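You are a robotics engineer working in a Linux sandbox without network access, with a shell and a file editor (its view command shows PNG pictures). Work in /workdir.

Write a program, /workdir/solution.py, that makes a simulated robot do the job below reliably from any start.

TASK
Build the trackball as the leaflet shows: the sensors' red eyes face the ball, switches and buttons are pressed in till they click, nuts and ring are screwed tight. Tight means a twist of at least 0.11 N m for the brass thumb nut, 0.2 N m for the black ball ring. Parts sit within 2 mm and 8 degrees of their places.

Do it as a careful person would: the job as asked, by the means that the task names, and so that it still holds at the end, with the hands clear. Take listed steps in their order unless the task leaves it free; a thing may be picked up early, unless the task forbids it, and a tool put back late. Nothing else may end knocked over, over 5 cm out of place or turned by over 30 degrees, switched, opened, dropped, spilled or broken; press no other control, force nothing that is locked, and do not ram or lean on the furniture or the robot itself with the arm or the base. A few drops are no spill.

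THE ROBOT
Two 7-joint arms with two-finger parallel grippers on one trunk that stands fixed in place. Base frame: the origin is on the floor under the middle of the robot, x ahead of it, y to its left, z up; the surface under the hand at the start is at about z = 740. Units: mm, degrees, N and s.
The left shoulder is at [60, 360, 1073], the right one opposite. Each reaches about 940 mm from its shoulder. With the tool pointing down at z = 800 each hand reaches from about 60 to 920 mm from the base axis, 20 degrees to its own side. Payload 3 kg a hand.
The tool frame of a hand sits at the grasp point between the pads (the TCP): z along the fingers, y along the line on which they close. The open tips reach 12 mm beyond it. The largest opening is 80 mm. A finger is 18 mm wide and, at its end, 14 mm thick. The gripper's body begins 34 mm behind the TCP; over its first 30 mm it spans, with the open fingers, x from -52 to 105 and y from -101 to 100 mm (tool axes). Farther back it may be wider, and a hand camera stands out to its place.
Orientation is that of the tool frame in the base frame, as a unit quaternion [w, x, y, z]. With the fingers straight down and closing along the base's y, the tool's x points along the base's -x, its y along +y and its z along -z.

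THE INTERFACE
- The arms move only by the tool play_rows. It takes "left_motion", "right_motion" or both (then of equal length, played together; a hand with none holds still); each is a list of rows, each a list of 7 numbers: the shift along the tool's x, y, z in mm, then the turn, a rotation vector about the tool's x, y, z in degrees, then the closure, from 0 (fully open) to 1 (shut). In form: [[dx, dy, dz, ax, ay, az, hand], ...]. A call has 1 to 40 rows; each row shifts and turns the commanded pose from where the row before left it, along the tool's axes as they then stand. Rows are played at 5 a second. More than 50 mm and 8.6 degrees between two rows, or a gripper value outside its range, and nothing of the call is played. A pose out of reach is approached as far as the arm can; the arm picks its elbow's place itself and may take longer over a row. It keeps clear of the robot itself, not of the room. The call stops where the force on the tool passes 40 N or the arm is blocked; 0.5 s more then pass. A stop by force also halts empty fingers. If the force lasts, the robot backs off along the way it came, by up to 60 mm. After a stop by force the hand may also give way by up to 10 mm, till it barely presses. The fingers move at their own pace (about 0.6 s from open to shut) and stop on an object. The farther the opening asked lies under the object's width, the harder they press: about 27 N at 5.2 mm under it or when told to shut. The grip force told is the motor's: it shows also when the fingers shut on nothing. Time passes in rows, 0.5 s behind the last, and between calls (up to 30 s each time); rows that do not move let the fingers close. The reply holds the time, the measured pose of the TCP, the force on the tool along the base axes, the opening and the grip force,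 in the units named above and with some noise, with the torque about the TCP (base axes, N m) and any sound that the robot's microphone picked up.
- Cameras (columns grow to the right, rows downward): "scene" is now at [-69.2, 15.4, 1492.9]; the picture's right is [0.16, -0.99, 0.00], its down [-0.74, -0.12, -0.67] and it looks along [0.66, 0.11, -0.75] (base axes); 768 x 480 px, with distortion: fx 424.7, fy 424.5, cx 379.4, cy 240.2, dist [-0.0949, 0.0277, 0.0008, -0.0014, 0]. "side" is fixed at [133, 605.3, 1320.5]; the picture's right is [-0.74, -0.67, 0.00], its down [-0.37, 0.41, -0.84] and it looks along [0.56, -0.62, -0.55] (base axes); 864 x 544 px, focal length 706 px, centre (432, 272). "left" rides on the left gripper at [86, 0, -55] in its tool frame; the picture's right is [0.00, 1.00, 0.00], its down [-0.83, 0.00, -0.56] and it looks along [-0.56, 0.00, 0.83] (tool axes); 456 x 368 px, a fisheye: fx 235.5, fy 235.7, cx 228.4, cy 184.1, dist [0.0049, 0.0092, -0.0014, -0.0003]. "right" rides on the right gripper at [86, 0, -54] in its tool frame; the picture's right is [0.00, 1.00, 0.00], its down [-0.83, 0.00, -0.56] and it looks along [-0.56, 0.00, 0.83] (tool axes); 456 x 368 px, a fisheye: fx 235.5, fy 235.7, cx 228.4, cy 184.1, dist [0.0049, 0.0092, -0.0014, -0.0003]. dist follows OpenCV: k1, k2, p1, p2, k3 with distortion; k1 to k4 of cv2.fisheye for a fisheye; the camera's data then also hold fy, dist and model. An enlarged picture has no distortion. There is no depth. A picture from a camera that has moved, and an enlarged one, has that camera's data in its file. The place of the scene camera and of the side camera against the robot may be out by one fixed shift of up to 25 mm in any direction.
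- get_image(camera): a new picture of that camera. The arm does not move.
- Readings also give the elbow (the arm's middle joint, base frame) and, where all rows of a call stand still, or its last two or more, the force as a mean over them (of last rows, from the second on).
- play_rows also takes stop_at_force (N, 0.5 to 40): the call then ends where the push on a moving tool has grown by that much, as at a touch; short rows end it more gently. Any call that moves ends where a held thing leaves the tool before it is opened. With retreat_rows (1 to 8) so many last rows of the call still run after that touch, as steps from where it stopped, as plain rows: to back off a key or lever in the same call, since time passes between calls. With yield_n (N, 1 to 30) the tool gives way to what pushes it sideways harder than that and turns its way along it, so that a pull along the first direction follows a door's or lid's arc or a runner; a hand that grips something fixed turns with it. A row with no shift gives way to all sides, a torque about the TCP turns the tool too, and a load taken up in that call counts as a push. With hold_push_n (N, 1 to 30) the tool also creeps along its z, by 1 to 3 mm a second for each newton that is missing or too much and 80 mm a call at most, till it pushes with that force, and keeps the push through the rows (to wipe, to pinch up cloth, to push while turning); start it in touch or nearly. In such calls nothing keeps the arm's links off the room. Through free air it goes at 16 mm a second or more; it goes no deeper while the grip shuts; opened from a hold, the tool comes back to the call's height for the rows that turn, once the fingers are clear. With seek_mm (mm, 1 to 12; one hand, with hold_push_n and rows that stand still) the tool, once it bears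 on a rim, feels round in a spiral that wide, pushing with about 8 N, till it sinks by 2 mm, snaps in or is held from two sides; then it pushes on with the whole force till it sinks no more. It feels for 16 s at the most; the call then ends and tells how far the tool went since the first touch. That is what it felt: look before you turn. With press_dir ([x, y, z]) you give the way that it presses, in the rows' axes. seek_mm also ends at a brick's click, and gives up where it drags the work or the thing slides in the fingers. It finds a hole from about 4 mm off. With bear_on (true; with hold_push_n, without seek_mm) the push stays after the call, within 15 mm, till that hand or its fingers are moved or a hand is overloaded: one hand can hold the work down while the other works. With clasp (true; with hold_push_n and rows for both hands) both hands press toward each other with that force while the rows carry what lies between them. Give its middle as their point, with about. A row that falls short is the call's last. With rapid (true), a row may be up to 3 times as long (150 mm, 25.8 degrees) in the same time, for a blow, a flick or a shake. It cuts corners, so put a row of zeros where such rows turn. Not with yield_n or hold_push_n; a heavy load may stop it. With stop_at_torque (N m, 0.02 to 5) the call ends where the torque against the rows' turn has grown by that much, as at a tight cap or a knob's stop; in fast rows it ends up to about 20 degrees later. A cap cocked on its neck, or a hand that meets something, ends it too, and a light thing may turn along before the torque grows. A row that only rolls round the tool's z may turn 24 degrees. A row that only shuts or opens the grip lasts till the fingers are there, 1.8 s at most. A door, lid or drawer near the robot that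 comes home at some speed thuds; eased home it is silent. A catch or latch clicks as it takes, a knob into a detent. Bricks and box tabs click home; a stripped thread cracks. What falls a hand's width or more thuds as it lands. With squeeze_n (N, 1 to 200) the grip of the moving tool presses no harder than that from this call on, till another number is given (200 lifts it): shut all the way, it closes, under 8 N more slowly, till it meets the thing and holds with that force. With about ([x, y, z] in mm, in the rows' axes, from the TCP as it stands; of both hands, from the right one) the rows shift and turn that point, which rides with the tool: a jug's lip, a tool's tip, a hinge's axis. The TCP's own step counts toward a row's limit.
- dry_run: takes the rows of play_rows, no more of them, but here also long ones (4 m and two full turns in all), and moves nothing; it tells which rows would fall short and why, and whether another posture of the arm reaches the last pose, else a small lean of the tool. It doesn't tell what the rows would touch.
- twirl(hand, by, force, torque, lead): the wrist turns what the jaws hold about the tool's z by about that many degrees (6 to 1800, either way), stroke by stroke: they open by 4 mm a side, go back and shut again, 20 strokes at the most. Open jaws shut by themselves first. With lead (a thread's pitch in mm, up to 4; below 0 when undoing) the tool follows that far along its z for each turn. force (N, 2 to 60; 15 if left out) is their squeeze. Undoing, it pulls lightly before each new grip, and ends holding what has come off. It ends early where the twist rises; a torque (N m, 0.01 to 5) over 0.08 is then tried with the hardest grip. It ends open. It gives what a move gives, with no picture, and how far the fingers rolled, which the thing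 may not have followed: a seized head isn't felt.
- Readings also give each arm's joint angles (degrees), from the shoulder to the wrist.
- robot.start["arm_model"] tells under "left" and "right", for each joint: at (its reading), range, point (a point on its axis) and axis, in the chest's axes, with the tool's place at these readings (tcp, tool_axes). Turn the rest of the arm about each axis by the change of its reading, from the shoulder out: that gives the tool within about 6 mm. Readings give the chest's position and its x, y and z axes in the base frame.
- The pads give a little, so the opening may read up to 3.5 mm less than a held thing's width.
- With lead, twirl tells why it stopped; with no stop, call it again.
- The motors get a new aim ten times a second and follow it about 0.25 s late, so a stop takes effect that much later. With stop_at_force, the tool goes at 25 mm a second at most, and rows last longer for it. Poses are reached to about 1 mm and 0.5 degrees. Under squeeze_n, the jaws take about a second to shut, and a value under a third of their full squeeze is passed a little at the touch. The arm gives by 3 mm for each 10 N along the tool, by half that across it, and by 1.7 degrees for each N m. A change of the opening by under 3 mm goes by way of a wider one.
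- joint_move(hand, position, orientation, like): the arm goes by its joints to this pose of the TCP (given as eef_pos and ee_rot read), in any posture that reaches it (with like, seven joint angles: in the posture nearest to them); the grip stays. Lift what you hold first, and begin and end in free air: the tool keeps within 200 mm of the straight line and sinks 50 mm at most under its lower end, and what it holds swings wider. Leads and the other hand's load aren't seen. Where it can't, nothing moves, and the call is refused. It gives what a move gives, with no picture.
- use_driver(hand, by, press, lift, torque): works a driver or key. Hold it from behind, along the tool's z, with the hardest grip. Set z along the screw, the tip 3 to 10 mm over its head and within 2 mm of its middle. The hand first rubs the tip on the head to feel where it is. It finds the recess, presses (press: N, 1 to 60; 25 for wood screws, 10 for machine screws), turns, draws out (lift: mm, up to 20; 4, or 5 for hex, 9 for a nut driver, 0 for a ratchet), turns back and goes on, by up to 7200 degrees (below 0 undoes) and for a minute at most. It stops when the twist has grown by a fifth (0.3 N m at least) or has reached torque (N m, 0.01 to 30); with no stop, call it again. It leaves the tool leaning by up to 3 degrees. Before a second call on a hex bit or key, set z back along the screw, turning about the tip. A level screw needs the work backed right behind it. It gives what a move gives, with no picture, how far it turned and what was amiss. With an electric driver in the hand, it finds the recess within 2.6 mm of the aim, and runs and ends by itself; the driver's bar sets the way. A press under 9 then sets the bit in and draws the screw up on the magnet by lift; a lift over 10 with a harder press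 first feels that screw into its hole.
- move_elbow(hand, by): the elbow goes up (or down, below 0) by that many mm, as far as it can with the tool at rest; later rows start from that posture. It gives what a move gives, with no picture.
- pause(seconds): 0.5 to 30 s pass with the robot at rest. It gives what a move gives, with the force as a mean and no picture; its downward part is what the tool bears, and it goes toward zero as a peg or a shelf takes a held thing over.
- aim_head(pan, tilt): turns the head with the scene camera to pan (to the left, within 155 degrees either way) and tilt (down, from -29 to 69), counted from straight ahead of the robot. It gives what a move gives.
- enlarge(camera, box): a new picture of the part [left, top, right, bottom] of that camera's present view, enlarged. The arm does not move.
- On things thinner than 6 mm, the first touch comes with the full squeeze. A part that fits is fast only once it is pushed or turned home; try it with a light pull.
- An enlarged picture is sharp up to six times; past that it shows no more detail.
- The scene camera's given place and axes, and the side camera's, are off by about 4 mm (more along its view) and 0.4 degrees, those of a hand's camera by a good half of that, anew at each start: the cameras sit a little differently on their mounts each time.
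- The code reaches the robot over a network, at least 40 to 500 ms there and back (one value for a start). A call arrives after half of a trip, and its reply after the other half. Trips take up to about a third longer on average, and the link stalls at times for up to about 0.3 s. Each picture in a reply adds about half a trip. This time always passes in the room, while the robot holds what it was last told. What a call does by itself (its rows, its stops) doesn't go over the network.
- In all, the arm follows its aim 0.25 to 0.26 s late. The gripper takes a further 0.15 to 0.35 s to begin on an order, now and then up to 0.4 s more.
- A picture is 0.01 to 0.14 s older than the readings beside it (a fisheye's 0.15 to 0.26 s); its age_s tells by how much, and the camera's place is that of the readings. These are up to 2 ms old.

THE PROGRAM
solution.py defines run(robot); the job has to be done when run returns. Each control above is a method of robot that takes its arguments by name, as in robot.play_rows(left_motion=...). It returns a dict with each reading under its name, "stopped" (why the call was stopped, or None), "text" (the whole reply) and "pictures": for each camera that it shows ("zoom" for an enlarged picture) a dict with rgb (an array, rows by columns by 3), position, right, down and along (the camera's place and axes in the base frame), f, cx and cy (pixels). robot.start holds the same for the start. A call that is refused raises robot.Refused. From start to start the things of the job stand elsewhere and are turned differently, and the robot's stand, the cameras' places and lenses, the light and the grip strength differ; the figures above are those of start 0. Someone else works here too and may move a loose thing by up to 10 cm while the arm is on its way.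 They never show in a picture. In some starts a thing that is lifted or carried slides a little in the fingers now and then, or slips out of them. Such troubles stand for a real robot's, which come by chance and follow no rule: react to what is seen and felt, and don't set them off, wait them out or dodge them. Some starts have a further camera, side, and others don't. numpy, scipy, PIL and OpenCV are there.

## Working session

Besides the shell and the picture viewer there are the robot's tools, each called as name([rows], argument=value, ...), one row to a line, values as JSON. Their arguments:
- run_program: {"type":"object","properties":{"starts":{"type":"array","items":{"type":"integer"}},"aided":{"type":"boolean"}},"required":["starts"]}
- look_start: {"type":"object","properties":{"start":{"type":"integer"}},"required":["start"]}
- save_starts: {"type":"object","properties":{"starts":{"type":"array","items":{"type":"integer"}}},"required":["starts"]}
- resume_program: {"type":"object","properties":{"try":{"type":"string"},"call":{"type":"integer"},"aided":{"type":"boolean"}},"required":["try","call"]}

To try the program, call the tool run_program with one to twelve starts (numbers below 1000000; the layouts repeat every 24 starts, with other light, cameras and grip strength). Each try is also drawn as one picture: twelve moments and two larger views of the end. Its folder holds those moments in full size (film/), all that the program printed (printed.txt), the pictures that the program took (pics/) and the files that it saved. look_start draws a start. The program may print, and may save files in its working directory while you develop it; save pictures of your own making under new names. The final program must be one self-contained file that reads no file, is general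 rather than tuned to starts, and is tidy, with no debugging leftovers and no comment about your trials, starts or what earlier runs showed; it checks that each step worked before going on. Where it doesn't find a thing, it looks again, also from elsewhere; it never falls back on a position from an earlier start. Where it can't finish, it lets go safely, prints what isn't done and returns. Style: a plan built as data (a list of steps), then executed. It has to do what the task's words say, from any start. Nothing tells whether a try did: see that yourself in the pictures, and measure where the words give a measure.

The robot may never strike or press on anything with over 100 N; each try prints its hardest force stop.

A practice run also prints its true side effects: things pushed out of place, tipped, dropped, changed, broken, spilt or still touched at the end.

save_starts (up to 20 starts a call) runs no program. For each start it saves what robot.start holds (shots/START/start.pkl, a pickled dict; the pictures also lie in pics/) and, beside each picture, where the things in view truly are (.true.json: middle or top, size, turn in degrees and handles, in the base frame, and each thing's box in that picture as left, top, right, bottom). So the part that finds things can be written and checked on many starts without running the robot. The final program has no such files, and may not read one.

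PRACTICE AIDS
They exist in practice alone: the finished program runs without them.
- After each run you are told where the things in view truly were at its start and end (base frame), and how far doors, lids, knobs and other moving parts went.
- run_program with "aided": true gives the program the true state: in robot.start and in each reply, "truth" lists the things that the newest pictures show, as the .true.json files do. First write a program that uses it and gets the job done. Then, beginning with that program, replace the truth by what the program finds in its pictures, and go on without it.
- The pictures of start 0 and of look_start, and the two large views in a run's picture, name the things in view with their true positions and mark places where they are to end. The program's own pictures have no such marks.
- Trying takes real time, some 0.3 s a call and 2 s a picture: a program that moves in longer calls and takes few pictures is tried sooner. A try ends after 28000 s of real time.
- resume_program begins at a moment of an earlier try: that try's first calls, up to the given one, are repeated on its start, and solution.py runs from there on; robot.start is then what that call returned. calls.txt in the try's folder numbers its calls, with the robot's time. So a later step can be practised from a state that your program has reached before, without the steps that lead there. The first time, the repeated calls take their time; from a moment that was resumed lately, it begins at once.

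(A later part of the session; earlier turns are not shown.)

```bash
cd /workdir/dev; cat src/c_vision.py
```

```text
# ---------------------------------------------------------------- measuring in pictures

class View:
    """A picture without distortion, with its camera's pose and the gripper that blocks part of it."""

    def __init__(self, rgb, pose, focal, centre, blockers=()):
        self.rgb, self.pose, self.focal, self.centre = rgb, pose, focal, np.asarray(centre, float)
        self.blockers = list(blockers)
        self.origin = pose[:3, 3]
        self.size = np.array(rgb.shape[1::-1])
        self.smooth = cv2.GaussianBlur(rgb.astype(np.float32), (0, 0), 0.8) + 20

    def local(self, points):
        return (points - self.origin) @ self.pose[:3, :3]

    def project(self, points):
        local = self.local(points)
        return self.focal * local[..., :2] / np.maximum(local[..., 2:], 1) + self.centre

    def rays(self, pixels):
        return np.c_[(pixels - self.centre) / self.focal, np.ones(len(pixels))] @ self.pose[:3, :3].T

    def at_height(self, pixels, z):
        rays = self.rays(pixels)
        return self.origin + rays * (z - self.origin[2]) / rays[:, 2:]

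    def scale(self, points):
        """Pixels per mm at these points."""
        return self.focal / np.maximum(self.local(points)[..., 2], 1)

    def shows(self, pixels, border=4):
        return np.all((pixels > border) & (pixels < self.size - 1 - border), -1)

    def sample(self, pixels):
        pixels = pixels.astype(np.float32)
        return cv2.remap(self.smooth, pixels[..., 0], pixels[..., 1], cv2.INTER_LINEAR,
                         borderMode=cv2.BORDER_REPLICATE)

    def standing_out(self, zone):
        """The pixels of a plain zone that differ in colour or clearly in brightness from most of those round them."""
        if not zone.any():
            return zone
        plain = np.where(zone[..., None], self.rgb, np.median(self.rgb[zone], axis=0))
        ratio = np.log(self.smooth / (cv2.medianBlur(plain.clip(0, 255).astype(np.uint8), 61) + 20.0))
        return zone & ((np.ptp(ratio, axis=2) > 0.11) | (abs(ratio.mean(2)) > 0.3))

    def matrix(self):
        """From directions in the base frame to homogeneous pixels."""
        return np.vstack([np.c_[self.focal * np.eye(2), self.centre], Z]) @ self.pose[:3, :3].T

    def silhouette(self, shapes, grown=0):
        """The pixels that these shapes cover, grown by some pixels."""
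        mask = np.zeros(self.rgb.shape[:2], np.uint8)
        for shape in shapes:
            for points, _ in shape.solids():
                cv2.fillConvexPoly(mask, cv2.convexHull(self.project(points).astype(np.int32)), 1)
        return cv2.dilate(mask, np.ones((2 * grown + 1,) * 2)) > 0


def mosaic(tiles):
    """Joins pictures taken from one place into one that looks straight down. Returns it and its valid pixels."""
    origin, zoom = tiles[0].origin, 1.2
    rgb, valid = np.zeros((840, 1100, 3), np.float32), np.zeros((840, 1100), bool)
    layout = (frame((turn(Z, 90) @ DOWN)[:3, :3], origin), zoom * (origin[2] - TABLE_HEIGHT),
              (550, zoom * (980 - origin[0])), tiles[0].blockers)
    blank = View(rgb, *layout)
    for tile in tiles:
        layers = np.dstack([tile.rgb, ~tile.silhouette(tile.blockers, 8)]).astype(np.float32)
        layers = cv2.warpPerspective(layers, blank.matrix() @ inv(tile.matrix()), blank.size)
        shown = layers[..., 3] > 0.99
        shared = shown & valid
        gain = np.median((rgb[shared] + 1) / (layers[shared][:, :3] + 1)) if shared.any() else 1
        rgb[shown & ~valid] = gain * layers[shown & ~valid][:, :3]
        valid |= shown
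    rgb[~valid] = np.median(rgb[valid], axis=0)
    return View(rgb, *layout), valid


def blobs(mask, radius):
    """The pixels at which a mask has spots of about this radius, each with a score of up to 1."""
    inner, outer = (cv2.GaussianBlur(mask.astype(np.float32), (0, 0), k * radius) for k in (0.45, 1.3))
    score = (inner - 1.6 * outer) / 0.5
    peaks = (score > 0.2) & (score == cv2.dilate(score, np.ones((int(radius) | 1,) * 2)))
    return np.argwhere(peaks)[:, ::-1], score[peaks]


def outline(view, shape, scenery, spacing, clipped=True):
    """Points on the visible outlines of a shape's solids, with their normals in the picture and tones."""
    points, normals, owners = [], [], []
    for index, (solid, _) in enumerate(shape.solids()):
        if shape.tones[index] == "unseen" or view.local(solid)[:, 2].min() < 10:
            continue
        pixels = view.project(solid)
        ring = cv2.convexHull(pixels.astype(np.float32), returnPoints=False)[:, 0]
        ring = np.append(ring, ring[0])
        sides = np.diff(pixels[ring], axis=0)
        lengths = np.hypot(*sides.T) + 1e-9
        ends = np.cumsum(lengths)
        along = np.arange(spacing / 2, ends[-1], spacing)
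        side = np.searchsorted(ends, along)
        rest = ((ends[side] - along) / lengths[side])[:, None]
        points.append(solid[ring[side]] * rest + solid[ring[side + 1]] * (1 - rest))
        normals.append(sides[side, ::-1] * (1, -1) / lengths[side, None])
        owners.append(np.full(len(side), index))
    if not points:
        return np.zeros((0, 3)), np.zeros((0, 2)), np.zeros(0, str)
    points, normals, owners = np.vstack(points), np.vstack(normals), np.concatenate(owners)
    if clipped:
        keep = view.shows(view.project(points))
        points, normals, owners = points[keep], normals[keep], owners[keep]
    pixels, scale = view.project(points), view.scale(points)
    everything = shape.plus(scenery)
    tones = np.array(everything.tones + ["nothing"])
    inner, _ = everything.first_hit(view.origin, view.rays(pixels - normals * 0.1 * scale[:, None]))
    outer, depth = everything.first_hit(view.origin, view.rays(pixels + normals * (1 + scale[:, None] / 3)))
    drop = depth - view.focal / scale
    keep = (inner == owners) & (tones[outer] != tones[owners]) & (drop > np.where(tones[owners] == "raised", 2, -4))
    wall = np.sum((view.project(points - shape.up) - pixels) * normals, 1) < -0.1 * scale
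    keep &= ~(wall & np.isin(tones[owners], ("hole", "gap")))
    return points[keep], normals[keep], tones[owners[keep]]


def find_edges(view, pixels, normals, tones, reach):
    """How far along each normal the matching edge lies, in pixels, and whether there is one."""
    steps = np.arange(-np.ceil(reach) - 3, np.ceil(reach) + 3.5)
    line = pixels[:, None] + steps[:, None] * normals[:, None]
    across = 1.5 * normals[:, None, ::-1] * (1, -1)
    colours = (view.sample(line - across) + view.sample(line) + view.sample(line + across)) / 3
    weights = np.array([TONES[tone] for tone in tones], np.float32).transpose(0, 2, 1)
    drop = (np.log(colours[:, 1:-3] / colours[:, 3:-1]) @ weights).max(2)
    here = drop[:, 1:-1]
    peaks = np.where((here >= drop[:, :-2]) & (here > drop[:, 2:]), here, 0)
    best = np.argmax(peaks * np.exp(-0.8 * (steps[3:-3] / reach) ** 2), 1)
    near = colours[np.arange(len(best))[:, None], best[:, None] + np.arange(7)]
    slope = (((near[:, :-2] - near[:, 2:]) / near[:, 3:4]) @ weights).max(2).clip(1e-4) ** 3
    offset = steps[3:-3][best] + slope @ np.arange(-2, 3) / slope.sum(1)
    return offset, peaks[np.arange(len(best)), best] > 0.05


@dataclass
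class Fit:
    pose: np.ndarray
    matched: int
    total: int

    @property
    def quality(self):
        return self.matched / (self.total + 4)

    @property
    def merit(self):
        return self.matched - 0.55 * self.total


LEVEL = (10, 10, 0.1, 0.02, 0.02, 3)    # the doubt about the pose of a thing that lies flat at a known height


def refine(views, shape, pose, doubt, reaches, scenery=(), axes=np.eye(3), spacing=7):
    """Moves a pose till the shape's outlines lie on the edges in the views.

    doubt holds how far the pose may be out: three shifts and three turns, along the given axes.
    reaches holds, for each round, how far in mm an edge is looked for. Besides the pose, the fit
    allows for outlines that look a little fat, and for a small drift of all views but the last.
    """
    drifts = np.repeat([0.003 * norm(view.origin - pose[:3, 3]) for view in views[:-1]] + [0.01], 2)
    stiffness = np.diag(1 / np.square([*doubt[:3], *np.radians(doubt[3:]), 0.08, *drifts]))
    state = np.zeros(len(stiffness))
    matched = total = 0
    for reach in reaches:
        placed, seen, total = shape.at(pose), [], 0
        for index, view in enumerate(views):
            points, normals, tones = outline(view, placed, [*view.blockers, *scenery], spacing)
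            total += len(points)
            if len(points):
                slack = np.zeros((len(points), len(state) - 6))
                slack[:, 0], slack[:, 1 + 2 * index:3 + 2 * index] = 1, normals
                scale = np.median(view.scale(points))
                pixels = view.project(points) + normals * scale * (slack @ state[6:])[:, None]
                offset, found = find_edges(view, pixels, normals, tones, max(reach * scale, 2.5))
                edges = pixels + offset[:, None] * normals
                seen.append((view, scale, *(a[found] for a in (moved(inv(pose), points), normals, edges, slack))))
        for softness in (0.5, 0.3, 0.2):
            matrix, vector, matched = stiffness.copy(), -stiffness @ state, 0
            for view, scale, local, normals, edges, slack in seen:
                points = moved(pose, local)
                pixels = view.project(points)
                misfit = np.sum((edges - pixels) * normals, 1) / view.scale(points) - slack @ state[6:]
                inward = -np.sum(normals * (pixels - view.centre), 1) / view.focal
                push = np.c_[normals, inward] @ view.pose[:3, :3].T
                slopes = np.c_[push @ axes, np.cross(points - pose[:3, 3], push) @ axes, slack]
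                trust = 1 / (1 + (misfit / max(softness * reach, 0.15, 0.5 / scale)) ** 2) ** 2
                trust *= min(scale, 6) ** 2 * 40 / (len(points) + 20)
                matrix += (slopes.T * trust) @ slopes
                vector += (slopes.T * trust) @ misfit
                matched += np.sum(abs(misfit) < 0.2 + 0.8 / scale)
            step = np.linalg.solve(matrix, vector)
            state += step
            pose = shift(*axes @ step[:3]) @ about(pose[:3, 3], turn(axes @ np.degrees(step[3:6]))) @ pose
    return Fit(pose, int(matched), total)


def grid(centre, spans, step):
    lines = [c + step * np.arange(-(span // step), span // step + 1) for c, span in zip(centre, spans)]
    return np.stack(np.meshgrid(*lines), -1).reshape(-1, 3)


def edge_maps(view, zoom, corner, size):
    """A function that tells, for a tone and one of 16 directions, where a shrunk picture has such edges."""
    small = cv2.resize(view.smooth, None, fx=zoom, fy=zoom, interpolation=cv2.INTER_AREA)
    small = cv2.warpAffine(small, np.c_[np.eye(2), -corner], tuple(size), borderMode=cv2.BORDER_REPLICATE)
    slopes = np.stack([cv2.Sobel(np.log(small), cv2.CV_32F, dx, 1 - dx, scale=0.25) for dx in (1, 0)])

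    @lru_cache(maxsize=None)
    def edge_map(tone, direction):
        dx, dy = slopes @ np.array(sorted(set(TONES[tone])), np.float32).T
        strength = np.hypot(dx, dy) + 1e-6
        cosine = -(dx * np.cos(direction * np.pi / 8) + dy * np.sin(direction * np.pi / 8)) / strength
        response = (cosine.clip(0) ** 6 * np.tanh(strength / 0.25)).max(2).astype(np.float32)
        return (response + cv2.dilate(response, np.ones((3, 3)))) / 2

    return edge_map


def search(views, shape, turns, centres, step, overhead=False):
    """Yields, for one likely place after the other, a pose of a shape in each of these orientations, the best first."""
    radius, anchor = norm(shape.points, axis=1).max(), centres.mean(0)
    scores = np.zeros((len(turns), len(centres)), np.float32)
    for view in views:
        if overhead:
            anchor[:2] = view.origin[:2]
        zoom = 1 / (view.scale(anchor) * step)
        spacing = min(radius / 9, 2 * step) * view.scale(anchor)
        margin = int(2 * radius / step) + 4
        spots = np.round((view.project(centres) + 0.5) * zoom - 0.5).astype(int)
        low = spots.min(0)
        columns, rows = np.ptp(spots, axis=0) + 1
        edge_map = edge_maps(view, zoom, low - margin, np.array([columns, rows]) + 2 * margin)
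        for score, rotation in zip(scores, turns):
            points, normals, tones = outline(view, shape.at(shift(*anchor) @ rotation), [], spacing, False)
            points, normals, tones = (a[tones != "groove"] for a in (points, normals, tones))
            offsets = np.round((view.project(points) - view.project(anchor)) * zoom).astype(int) + margin
            directions = np.round(heading(normals) / 22.5).astype(int) % 16
            votes = np.zeros((rows, columns), np.float32)
            for (x, y), tone, direction in zip(offsets.clip(0, 2 * margin), tones, directions):
                votes += edge_map(tone, direction)[y:y + rows, x:x + columns]
            score += votes[spots[:, 1] - low[1], spots[:, 0] - low[0]] / (len(points) + 4)
    while True:
        poses = [shift(*centres[scores[i].argmax()]) @ turns[i] for i in np.argsort(-scores.max(1))]
        yield poses
        scores[:, norm(centres - poses[0][:3, 3], axis=1) < radius] = 0


def find_level(views, shape, turns, centres, reaches):
    """The best fit of a large shape that lies level. It is looked for in each view, as one may not show it."""
    poses = [pose for view in views for near in [centres[view.shows(view.project(centres), 40)]] if len(near)
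             for found in islice(search([view], shape, turns, near, 4, overhead=True), 2) for pose in found[:2]]
    return max((refine(views, shape, pose, LEVEL, reaches) for pose in poses), key=lambda fit: fit.quality)


def recognise(views, kind, guess, span, scenery=()):
    """The best pose of a part of this kind within span of a guess, whichever way it lies."""
    step = max(1.3, kind.radius / 30, 1.2 / max(view.scale(guess) for view in views))
    fit_from = lambda pose, reaches: refine(views, kind.shape, pose, (5, 5, 5, 12, 12, 12), reaches, scenery)
    poses = next(search(views, kind.shape, kind.attitudes, grid(guess, (span, span, 10), step), step))
    poses = poses[:3] + [pose for pose in poses[3:] if kind.tilt(pose) < 35][:1] + [
        pose for pose in poses[3:] if 35 < kind.tilt(pose) < 100][:1]
    best = max((fit_from(pose, (2 * step, 1.5 * step, step, 0.6)) for pose in poses), key=lambda fit: fit.merit)
    if kind.attitudes is BLOCK_ATTITUDES:
        best = max((fit_from(best.pose @ flip, (1.2, 0.6)) for flip in HALF_TURNS), key=lambda fit: fit.merit)
    return best
```

```bash
cd /workdir/dev; cat src/d_hand.py src/e_bench.py
```

```text
# ---------------------------------------------------------------- one arm

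class Setback(Exception):
    """Something did not go as planned; the message tells what was seen or felt."""


def tool_yaw(pose):
    upright = pose @ DOWN
    return np.degrees(np.arctan2(upright[..., 1, 0] - upright[..., 0, 1], upright[..., 0, 0] + upright[..., 1, 1]))


def tool_tilt(pose):
    return angle(pose[..., :3, 2], -Z)


class Hand:
    """An arm with its gripper and the camera on it."""
    WINDING = 150    # how far the wrist is wound either way from the middle of its range

    def __init__(self, robot, side):
        self.robot, self.side = robot, side
        self.sign = 1 if side == "left" else -1
        self.shoulder = np.array([60, 360 * self.sign, 1073])
        self.reply, self.lens = robot.start, robot.start["pictures"][side]
        axes = Rotation.from_matrix(np.c_[self.lens["right"], self.lens["down"], self.lens["along"]])
        self.mount = inv(self.pose) @ frame(axes.as_matrix(), self.lens["position"])
        self.calibrated = self.clicked = False
        self.bias = 0    # how far the work lies off the robot's middle toward this hand's side
        self.aim, self.opening = self.pose, self.width
        self.load = self.hold = None    # the thing in the fingers and its pose in the tool frame

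    @property
    def pose(self):
        w, *vector = self.reply[f"{self.side}_ee_rot"]
        return frame(Rotation.from_quat([*vector, w]).as_matrix(), self.reply[f"{self.side}_eef_pos"])

    @property
    def width(self):
        return float(np.clip(self.reply[f"{self.side}_width"], 0, 80))

    def middle_yaw(self, pose):
        return heading(pose[..., :3, 3] - self.shoulder) - 45 * self.sign

    def winding(self, pose):
        return wrap(tool_yaw(pose) - self.middle_yaw(pose))

    def posture(self, pose):
        """The distance from shoulder to wrist and, with the elbow up, how far the wrist is bent down."""
        along = pose[..., :3, 2]
        outward = (pose[..., :3, 3] - self.shoulder) * (1, 1, 0)
        outward /= norm(outward, axis=-1, keepdims=True)
        lean = np.arctan2(np.sum(along * outward, -1), -along[..., 2])
        wrist = (pose[..., :3, 3] - 207 * along - self.shoulder
                 - 88 * (np.cos(lean)[..., None] * outward + np.sin(lean)[..., None] * Z))
        stretch = norm(wrist, axis=-1)
        inner = np.arccos(((393 ** 2 + stretch ** 2 - 327 ** 2) / (2 * 393 * stretch)).clip(-1, 1))
        return stretch, 78 + np.degrees(np.arcsin(wrist[..., 2] / stretch) - inner - lean)

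    def covers(self, points, margin=0):
        """Whether points lie near the work and short of where the other hand waits."""
        aside = points[..., 1] * self.sign
        return (aside > max(self.bias, 0) - 200 + margin) & (aside < self.bias + 470 - margin)

    def reaches(self, pose):
        stretch, bend = self.posture(pose)
        return ((stretch > 260) & (stretch < 705) & (bend > -20) & (abs(self.winding(pose)) <= self.WINDING)
                & self.covers(pose[..., :3, 3]))

    def berth(self):
        """Where the hand waits: edge on, out of the other's way and never far to the side of the work."""
        return shift(460, self.sign * (400 + min(self.bias, 0)), 960) @ turn(Z, -90 * self.sign) @ DOWN

    def swivel(self):
        """How far the elbow has swung to a side, in mm."""
        across = unit(np.cross(Z, (self.pose @ shift(z=-207))[:3, 3] - self.shoulder))
        return abs((self.reply[f"{self.side}_elbow"] - self.shoulder) @ across)

    def raise_elbow(self):
        if self.swivel() > 130:
            self.reply = self.robot.move_elbow(hand=self.side, by=150)
            self.aim = self.pose

    def path(self, start, end, step=40, sweep=7):
        """The poses from start to end, with the wrist going round the way that its range allows."""
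        a, b = (np.r_[pose[:3, 3], rotation_vector(swing(-Z, pose[:3, 2])), self.middle_yaw(pose) + self.winding(pose)]
                for pose in (start, end))
        count = int(max(norm((b - a)[:3]) / step, norm((b - a)[3:]) / sweep)) + 1
        return [shift(*v[:3]) @ turn(v[3:6]) @ turn(Z, v[6]) @ DOWN for v in np.linspace(a, b, count + 1)[1:]]

    def rows(self, poses):
        changes = inv([self.aim, *poses[:-1]]) @ poses
        return np.c_[changes[:, :3, 3], rotation_vector(changes), np.full(len(poses), 1 - self.opening / 80)].tolist()

    def play(self, rows, aim, **options):
        """Plays rows that lead to an aim. Returns why they were stopped, if they were."""
        for first in range(0, len(rows), 40):
            self.reply = self.robot.play_rows(**{f"{self.side}_motion": rows[first:first + 40]}, **options)
            self.aim = self.pose
            self.clicked |= "snap" in self.reply["text"]
            if self.reply["stopped"]:
                return self.reply["stopped"]
        miss = inv(aim) @ self.pose
        if max(*abs(miss[:3, 3]), *abs(rotation_vector(miss))) < 2.5:
            self.aim = aim @ shift(*0.65 * miss[:3, 3]) @ turn(rotation_vector(miss), 0.65)
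        return None

    def move(self, *goals, step=40, rest=0, **options):
        poses = [pose for start, end in zip([self.aim, *goals], goals) for pose in self.path(start, end, step)]
        return self.play(self.rows(poses + poses[-1:] * rest), goals[-1], **options)

    def go(self, *goals, **options):
        """A move on which nothing should be met."""
        for way in (goals, goals[-1:]):
            stop = self.move(*way, **options)
            if stop:
                raise Setback(f"the {self.side} hand was stopped: {stop}")
            miss = inv(goals[-1]) @ self.pose
            if max(norm(miss[:3, 3]), norm(rotation_vector(miss))) < 3:
                return
        raise Setback(f"the {self.side} hand fell short of its aim")

    def settle(self, goal):
        """Takes out, in small steps, what a move has left over."""
        for _ in range(3):
            self.aim = self.pose
            if norm((self.aim - goal)[:3, 3]) < 1 or self.move(goal, stop_at_force=4):
                return

    def lift(self, height, **options):
        self.go(shift(z=min(height, 6)) @ self.aim, shift(z=min(height, 16)) @ self.aim, shift(z=height) @ self.aim,
                **options)

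    def roll(self, degrees, rate=22.5, **options):
        """Turns about the tool's z, clockwise from above."""
        count = int(abs(degrees) / rate) + 1
        rows = [[0, 0, 0, 0, 0, float(degrees / count), 1 - self.opening / 80]] * count
        return self.play(rows, self.aim @ turn(Z, degrees), **options)

    def set_fingers(self, opening, squeeze=200):
        """Shuts or opens the fingers; farther than asked if they would stay clamped on something wider."""
        for _ in range(4):
            self.opening = float(min(opening, 80))
            self.play([[0, 0, 0, 0, 0, 0, 1 - self.opening / 80]], self.aim, squeeze_n=squeeze)
            if opening == 0 or self.reply[f"{self.side}_grasp_force"] < 3 or self.width < self.opening:
                return
            opening = self.width + 4
        raise Setback(f"the {self.side} fingers do not come free")

    def let_go(self, slack):
        self.load = self.hold = None
        self.set_fingers(self.width + slack)

    def can_follow(self, goals):
        """Asks the robot whether the arm can follow a way, which the simple test of range can't tell for a steep lean."""
        poses = [pose for start, end in zip([self.aim, *goals], goals) for pose in self.path(start, end, 80, 20)]
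        reply = self.robot.dry_run(**{f"{self.side}_motion": self.rows(poses)[:40]})
        return "fall short" not in reply["text"]

    def look(self, point, radius):
        """An enlarged picture of what lies within a radius of a point."""
        camera, lens = self.pose @ self.mount, self.lens
        local, size = (point - camera[:3, 3]) @ camera[:3, :3], np.array(lens["rgb"].shape[1::-1])
        half = np.clip(lens["f"] * np.arctan(radius / norm(local)), 40, 130) * size / size[0]
        middle = (lens["cx"], lens["cy"]) + lens["f"] * np.radians(angle(local, Z)) * unit(local[:2])
        middle = middle.clip(half, size - half)
        corners = [int(value) for value in (*middle - half, *middle + half)]
        picture = self.robot.enlarge(camera=self.side, box=corners)["pictures"]["zoom"]
        blockers = [gripper(self.width).plus([PALM]).at(self.pose)]
        return View(picture["rgb"], camera, picture["f"], (picture["cx"] - 0.5, picture["cy"] - 0.5), blockers)

    def calibrate(self):
        """Finds how the camera truly sits, from where it sees its own open fingers."""
        seen, mount = self.look(self.pose[:3, 3], 57), self.mount
        fit = refine([View(seen.rgb, mount, seen.focal, seen.centre)], gripper(self.width).at(inv(mount)), mount,
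                     (2.5, 2.5, 5, 0.15, 0.15, 0.2), (6, 4, 3, 2, 1, 0.6, 0.6), axes=mount[:3, :3], spacing=4)
        if fit.quality > 0.6:
            self.mount, self.calibrated = mount @ inv(fit.pose) @ mount, True


# ---------------------------------------------------------------- where things are

class Relief:
    """The height of everything on the table, on a grid of 1 mm."""
    CORNER, SIZE = np.array([150, -750]), np.array([1000, 1500])

    def __init__(self, shapes, clutter=0):
        self.heights = np.full(self.SIZE, TABLE_HEIGHT, np.float32)
        self.clutter, self.widened = clutter, {}
        for shape in shapes:
            for points, planes in shape.solids():
                corners = self.cells(points)
                low, high = corners.min(0), corners.max(0) + 1
                inside = np.zeros(high - low, np.uint8)
                cv2.fillConvexPoly(inside, cv2.convexHull((corners - low)[:, ::-1].astype(np.int32)), 1)
                x, y = np.nonzero(inside) + (low + self.CORNER)[:, None]
                top = np.full(len(x), points[:, 2].max())
                for a, b, c, d in planes[planes[:, 2] > 0.2]:
                    top = np.minimum(top, -(a * x + b * y + d) / c)
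                cells = tuple((x, y) - self.CORNER[:, None])
                self.heights[cells] = np.maximum(self.heights[cells], top)

    def cells(self, points):
        return np.round(points[..., :2] - self.CORNER).astype(int).clip(0, self.SIZE - 1)

    def under(self, points, margin=0):
        """The greatest height within a margin of each point. Wide margins also take in the clutter."""
        if margin not in self.widened:
            heights = np.maximum(self.heights, self.clutter) if margin >= 10 else self.heights
            form = cv2.MORPH_ELLIPSE if margin < 7 else cv2.MORPH_RECT
            self.widened[margin] = cv2.dilate(heights, cv2.getStructuringElement(form, (2 * margin + 1,) * 2))
        cells = self.cells(points)
        return self.widened[margin][cells[..., 0], cells[..., 1]]

    def room(self, poses, points, margin):
        """For each pose, how far the points that ride with it stay above the relief."""
        points = moved(np.asarray(poses), points)
        return (points[..., 2] - self.under(points, margin)).min(-1)


SURE = 0.6    # the score above which a guess is trusted till its turn comes


@dataclass(eq=False)
class Thing:
    """A loose part, or what may be one. Till it is measured from near by, only its place is known."""
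    kind: Kind
    pose: np.ndarray
    score: float = 1
    measured: bool = False

    @property
    def place(self):
        return self.pose[:3, 3]

    def shape(self):
        if self.measured or not self.kind.colour:
            return self.kind.shape.at(self.pose)
        return Shape([(lathe((self.kind.radius + 2, -10), (self.kind.radius + 2, self.kind.radius)) + self.place,
                       "unseen")])


class Bench:
    """The board, the chassis with the parts fitted so far, the loose parts and the clutter round them."""
    MAT_COLOUR = np.array([122, 160, 146], np.float32)
    PLATE = TABLE_HEIGHT + MAT_THICKNESS + PLATE_HEIGHT

    def __init__(self):
        self.board = self.chassis = None
        self.seated = {}     # for each step whose part is in place, its pose on the chassis
        self.loose = []      # as many things of each kind as are still to be fitted
        self.leads = []      # further guesses, the likeliest first
        self.doubted = []    # places where a close look found nothing
        self.clutter = np.zeros(Relief.SIZE, np.float32)

    def assembly(self, without=None):
        return CHASSIS.plus([step.kind.shape.at(pose) for step, pose in self.seated.items() if step is not without])

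    def shapes(self, without=None):
        """All that stands on the table but one thing, or but the part of one step."""
        return ([BOARD.at(self.board), self.assembly(without).at(self.chassis)]
                + [thing.shape() for thing in self.loose if thing is not without])

    def relief(self, without=None):
        return Relief(self.shapes(without), self.clutter)

    def scenery(self, thing):
        """What is known well enough to count as hiding parts of a thing."""
        return [HOLDERS.plus([RIMS]).at(self.board), self.assembly().at(self.chassis),
                *(other.shape() for other in self.neighbours(thing) if other.measured)]

    def neighbours(self, thing):
        gap = lambda other: norm(other.place - thing.place) - other.kind.radius - thing.kind.radius
        return sorted((other for other in self.loose if other is not thing and gap(other) < 25), key=gap)

    def seat(self, step):
        return self.chassis @ step.seat

    def fitted(self, *kinds):
        return [step.kind.shape.at(self.seat(step)) for step in self.seated if step.kind in kinds]

    def on_chassis(self, point):
        return all(abs(inv(self.chassis) @ (*point, 1))[:2] < (79, 51))

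    def fits(self, step, pose, high=0):
        """Whether a part in this pose sits in a step's seat, or up to so high above it."""
        seat = step.kind.nearest(self.seat(step), pose)
        off = (pose - seat)[:3, 3]
        return norm(off - Z * np.clip(off[2], 0, high)) < 1.9 and norm(rotation_vector(inv(seat) @ pose)) < 6.5

    def unseat(self, step):
        """Counts a part as loose again and as lying about its seat."""
        del self.seated[step]
        self.loose.append(Thing(step.kind, self.seat(step), SURE))

    def lose(self, kind, point):
        """Counts a part as having fallen from a point."""
        height = self.relief().under(point) + 0.4 * kind.radius
        self.loose.append(Thing(kind, shift(*point[:2], height) @ kind.attitudes[0], SURE))

    def missing(self, kind):
        return kind.count - sum(step.kind is kind for step in self.seated)

    def level_chassis(self):
        return shift(*self.chassis[:2, 3], self.PLATE) @ turn(Z, heading(self.chassis[:3, 0]))

    def take_stock(self, mosaics):
        """Finds everything anew in the mosaics of a survey. Tells whether board and chassis were seen."""
        views = [view for view, _ in mosaics]
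        if not (self.find_board(views) and self.find_chassis(views)):
            return False
        ground, earlier = Relief([BOARD.at(self.board), self.assembly().at(self.chassis)]), self.loose
        self.loose, self.leads = [], []
        colours = [self.colours(view, valid) for view, valid in mosaics]
        self.find_clutter(views, colours, ground)
        for kind in KINDS:
            if self.missing(kind):
                self.keep_best(kind, [*self.guesses(kind, views, colours, ground), *(
                    Thing(kind, thing.pose, min(thing.score, 0.55)) for thing in earlier if thing.kind is kind)])
        return True

    def find_board(self, views):
        """Finds the board by its holders, which are then the first guess at where the rollers and the wheel are."""
        if self.board is None:
            centres = grid((720, 100, TABLE_HEIGHT + MAT_THICKNESS), (250, 400, 0), 4)
            fit = find_level(views[::-1], HOLDERS, [turn(Z, a) for a in range(-45, 46, 3)], centres, (5, 4, 2, 1.5))
            if fit.quality > 0.35:
                self.board = fit.pose
                self.loose = [Thing(kind, self.board @ rack) for kind in (WHEEL, ROLLER) for rack in RACKS[kind.name]]
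        return self.board is not None

    def adjust_board(self, views, thing):
        """Corrects the board's place where close views show its holders."""
        fit = refine(views, HOLDERS, self.board, (2, 2, 0.01, 0.01, 0.01, 0.05), (4, 3, 2, 1, 0.6), [thing.shape()])
        if fit.quality > 0.55 and fit.matched > 60:
            self.board = fit.pose

    def find_chassis(self, views):
        shape, reaches = self.assembly(), (8, 6, 4, 2, 1.5)
        fits = [] if self.chassis is None else [refine(views, shape, self.level_chassis(), LEVEL, reaches)]
        if not fits or fits[0].quality < 0.5:
            centres = moved(self.board, grid((-60, -118, PLATE_HEIGHT), (200, 250, 0), 4))
            fits.append(find_level(views, shape, spins(5), centres, reaches))
        best = max(fits, key=lambda fit: fit.quality)
        if best.quality > 0.35:
            self.chassis = best.pose
        return best.quality > 0.35

    def colours(self, view, valid):
        """Hue, saturation and value, balanced on the mat; black where a loose part can't be seen."""
        mat = valid & view.silhouette([MAT.at(self.board)]) & ~view.silhouette(
            [LEAFLET.at(self.board), CHASSIS.at(self.chassis)])
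        rgb = view.rgb * self.MAT_COLOUR / np.median(view.rgb[mat if mat.any() else valid], axis=0)
        fitted = self.fitted(*(kind for kind in KINDS if kind.colour))
        rgb[~valid | view.silhouette([LEAFLET.at(self.board)]) | view.silhouette(fitted, 3)] = 0
        return cv2.cvtColor(rgb, cv2.COLOR_RGB2HSV)

    def guesses(self, kind, views, colours, ground):
        """Where parts of a kind may lie: told by colour, by outline or, if small and grey, by standing out."""
        if kind.colour:
            alike = [thing.shape() for thing in self.loose if thing.kind is BALL] + self.fitted(ROLLER)
            return [thing for view, hsv in zip(views, colours) for thing in self.spots(
                kind, view, kind.coloured(hsv) & ~view.silhouette(alike if kind is NUT else [], 3), ground)]
        if kind.name not in RACKS:
            return self.outlines(kind, views, ground, grid((630, 0, 0), (300, 600, 0), max(2, kind.radius / 25)))
        racked = [max((self.sighting(kind, view, self.board @ rack) for view in views), key=lambda thing: thing.score)
                  for rack in RACKS[kind.name]]
        found = [thing for thing in racked if thing.score > SURE]
        if len(found) < self.missing(kind):
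            known = [self.assembly().at(self.chassis), HOLDERS.plus([RIMS]).at(self.board),
                     *(thing.shape() for thing in found + self.loose)]
            strays = racked + self.outlines(kind, views, ground, moved(self.chassis, grid((0, 0, 0), (80, 52, 0), 2)))
            for view, hsv in zip(views, colours):
                free, mat = (hsv[..., 2] > 0) & ~view.silhouette(known, 2), view.silhouette([MAT.at(self.board)])
                free &= cv2.morphologyEx(mat.astype(np.uint8), cv2.MORPH_GRADIENT, np.ones((11, 11))) == 0
                strays += self.spots(kind, view, view.standing_out(free & mat) | view.standing_out(free & ~mat), ground)
            found += [Thing(kind, thing.pose, thing.score * (0.55 - norm(thing.place - self.chassis[:3, 3]) / 2000))
                      for thing in strays]
        return found

    def spots(self, kind, view, mask, ground):
        """Guesses at parts where a mask has spots of their size."""
        size = kind.radius * {BALL: 1, ROLLER: 0.65}.get(kind, 0.9)
        mask = cv2.morphologyEx(mask.astype(np.uint8), cv2.MORPH_CLOSE, np.ones((7, 7)))
        for pixel, score in zip(*blobs(mask, 1.2 * size)):
            place = view.at_height(pixel[None], TABLE_HEIGHT + 3 + size)[0]
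            place = view.at_height(pixel[None], min(ground.under(place), self.PLATE + 26) + 0.8 * size)[0]
            slant = np.cos(np.radians(angle(view.origin - place, Z)))
            yield Thing(kind, shift(*place), score * slant * (0.5 if self.clutter[tuple(ground.cells(place))] else 1))

    def outlines(self, kind, views, ground, centres):
        """Guesses at parts where their outline shows about some of these places."""
        found, step = [], norm(centres[1] - centres[0])
        centres[:, 2] = ground.under(centres) - moved(kind.attitudes[0], kind.shape.points)[:, 2].min()
        free = (centres[:, 2] < self.PLATE + 40) & (self.clutter[tuple(ground.cells(centres).T)] == 0)
        known = [LEAFLET.at(self.board), *(thing.kind.shape.at(thing.pose) for thing in self.loose if thing.score > SURE),
                 *self.fitted(kind)]
        for view in views:
            near = centres[free & view.shows(view.project(centres))]
            near = near[~view.silhouette(known)[tuple(view.project(near).astype(int).T[::-1])]]
            if len(near):
                for poses in islice(search([view], kind.shape, kind.attitudes, near, step, True), 5):
                    found += [self.sighting(kind, view, pose, step) for pose in poses[:2]]
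        return found

    def sighting(self, kind, view, pose, step=2):
        fit = refine([view], kind.shape, pose, (5, 5, 1, 2, 2, 5), (2 * step, 1.5 * step, step, 1),
                     [BOARD.at(self.board)], spacing=3)
        return Thing(kind, fit.pose, fit.quality)

    def keep_best(self, kind, guesses):
        """Takes the best guesses that lie well apart for the parts still to be fitted, and the next best as leads."""
        kept, count = [], self.missing(kind)
        for thing in guesses:
            thing.score -= 0.2 * sum(other is kind and norm(thing.place - place) < 15 for other, place in self.doubted)
        for thing in sorted(guesses, key=lambda thing: -thing.score):
            if all(norm((thing.place - other.place)[:2]) > max(15, kind.radius) for other in kept):
                kept.append(thing)
        self.loose += kept[:count]
        self.leads += kept[count:count + 5]

    def dismiss(self, thing):
        """Gives up a guess for the next lead."""
        self.doubted.append((thing.kind, thing.place))
        self.loose.remove(thing)
        for lead in [lead for lead in self.leads if lead.kind is thing.kind][:1]:
            self.leads.remove(lead)
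            self.loose.append(lead)

    def find_clutter(self, views, colours, ground):
        """Large dark or coloured things beside the board count as heaps to keep away from."""
        for view, hsv in zip(views, colours):
            _, saturation, value = np.moveaxis(hsv, 2, 0)
            odd = ((value < 105) | (saturation > 0.3)) & ~view.silhouette([MAT.at(self.board)], 5)
            heaps = cv2.morphologyEx(odd.astype(np.uint8), cv2.MORPH_OPEN, np.ones((47, 47))) * (value > 0)
            heaps = cv2.morphologyEx(heaps, cv2.MORPH_OPEN, np.ones((11, 11)))
            pixels = np.argwhere(cv2.morphologyEx(heaps, cv2.MORPH_CLOSE, np.ones((121, 121))))
            if len(pixels):
                cells = ground.cells(view.at_height(pixels[:, ::-1], TABLE_HEIGHT + 20))
                self.clutter[cells[:, 0], cells[:, 1]] = TABLE_HEIGHT + 70
```

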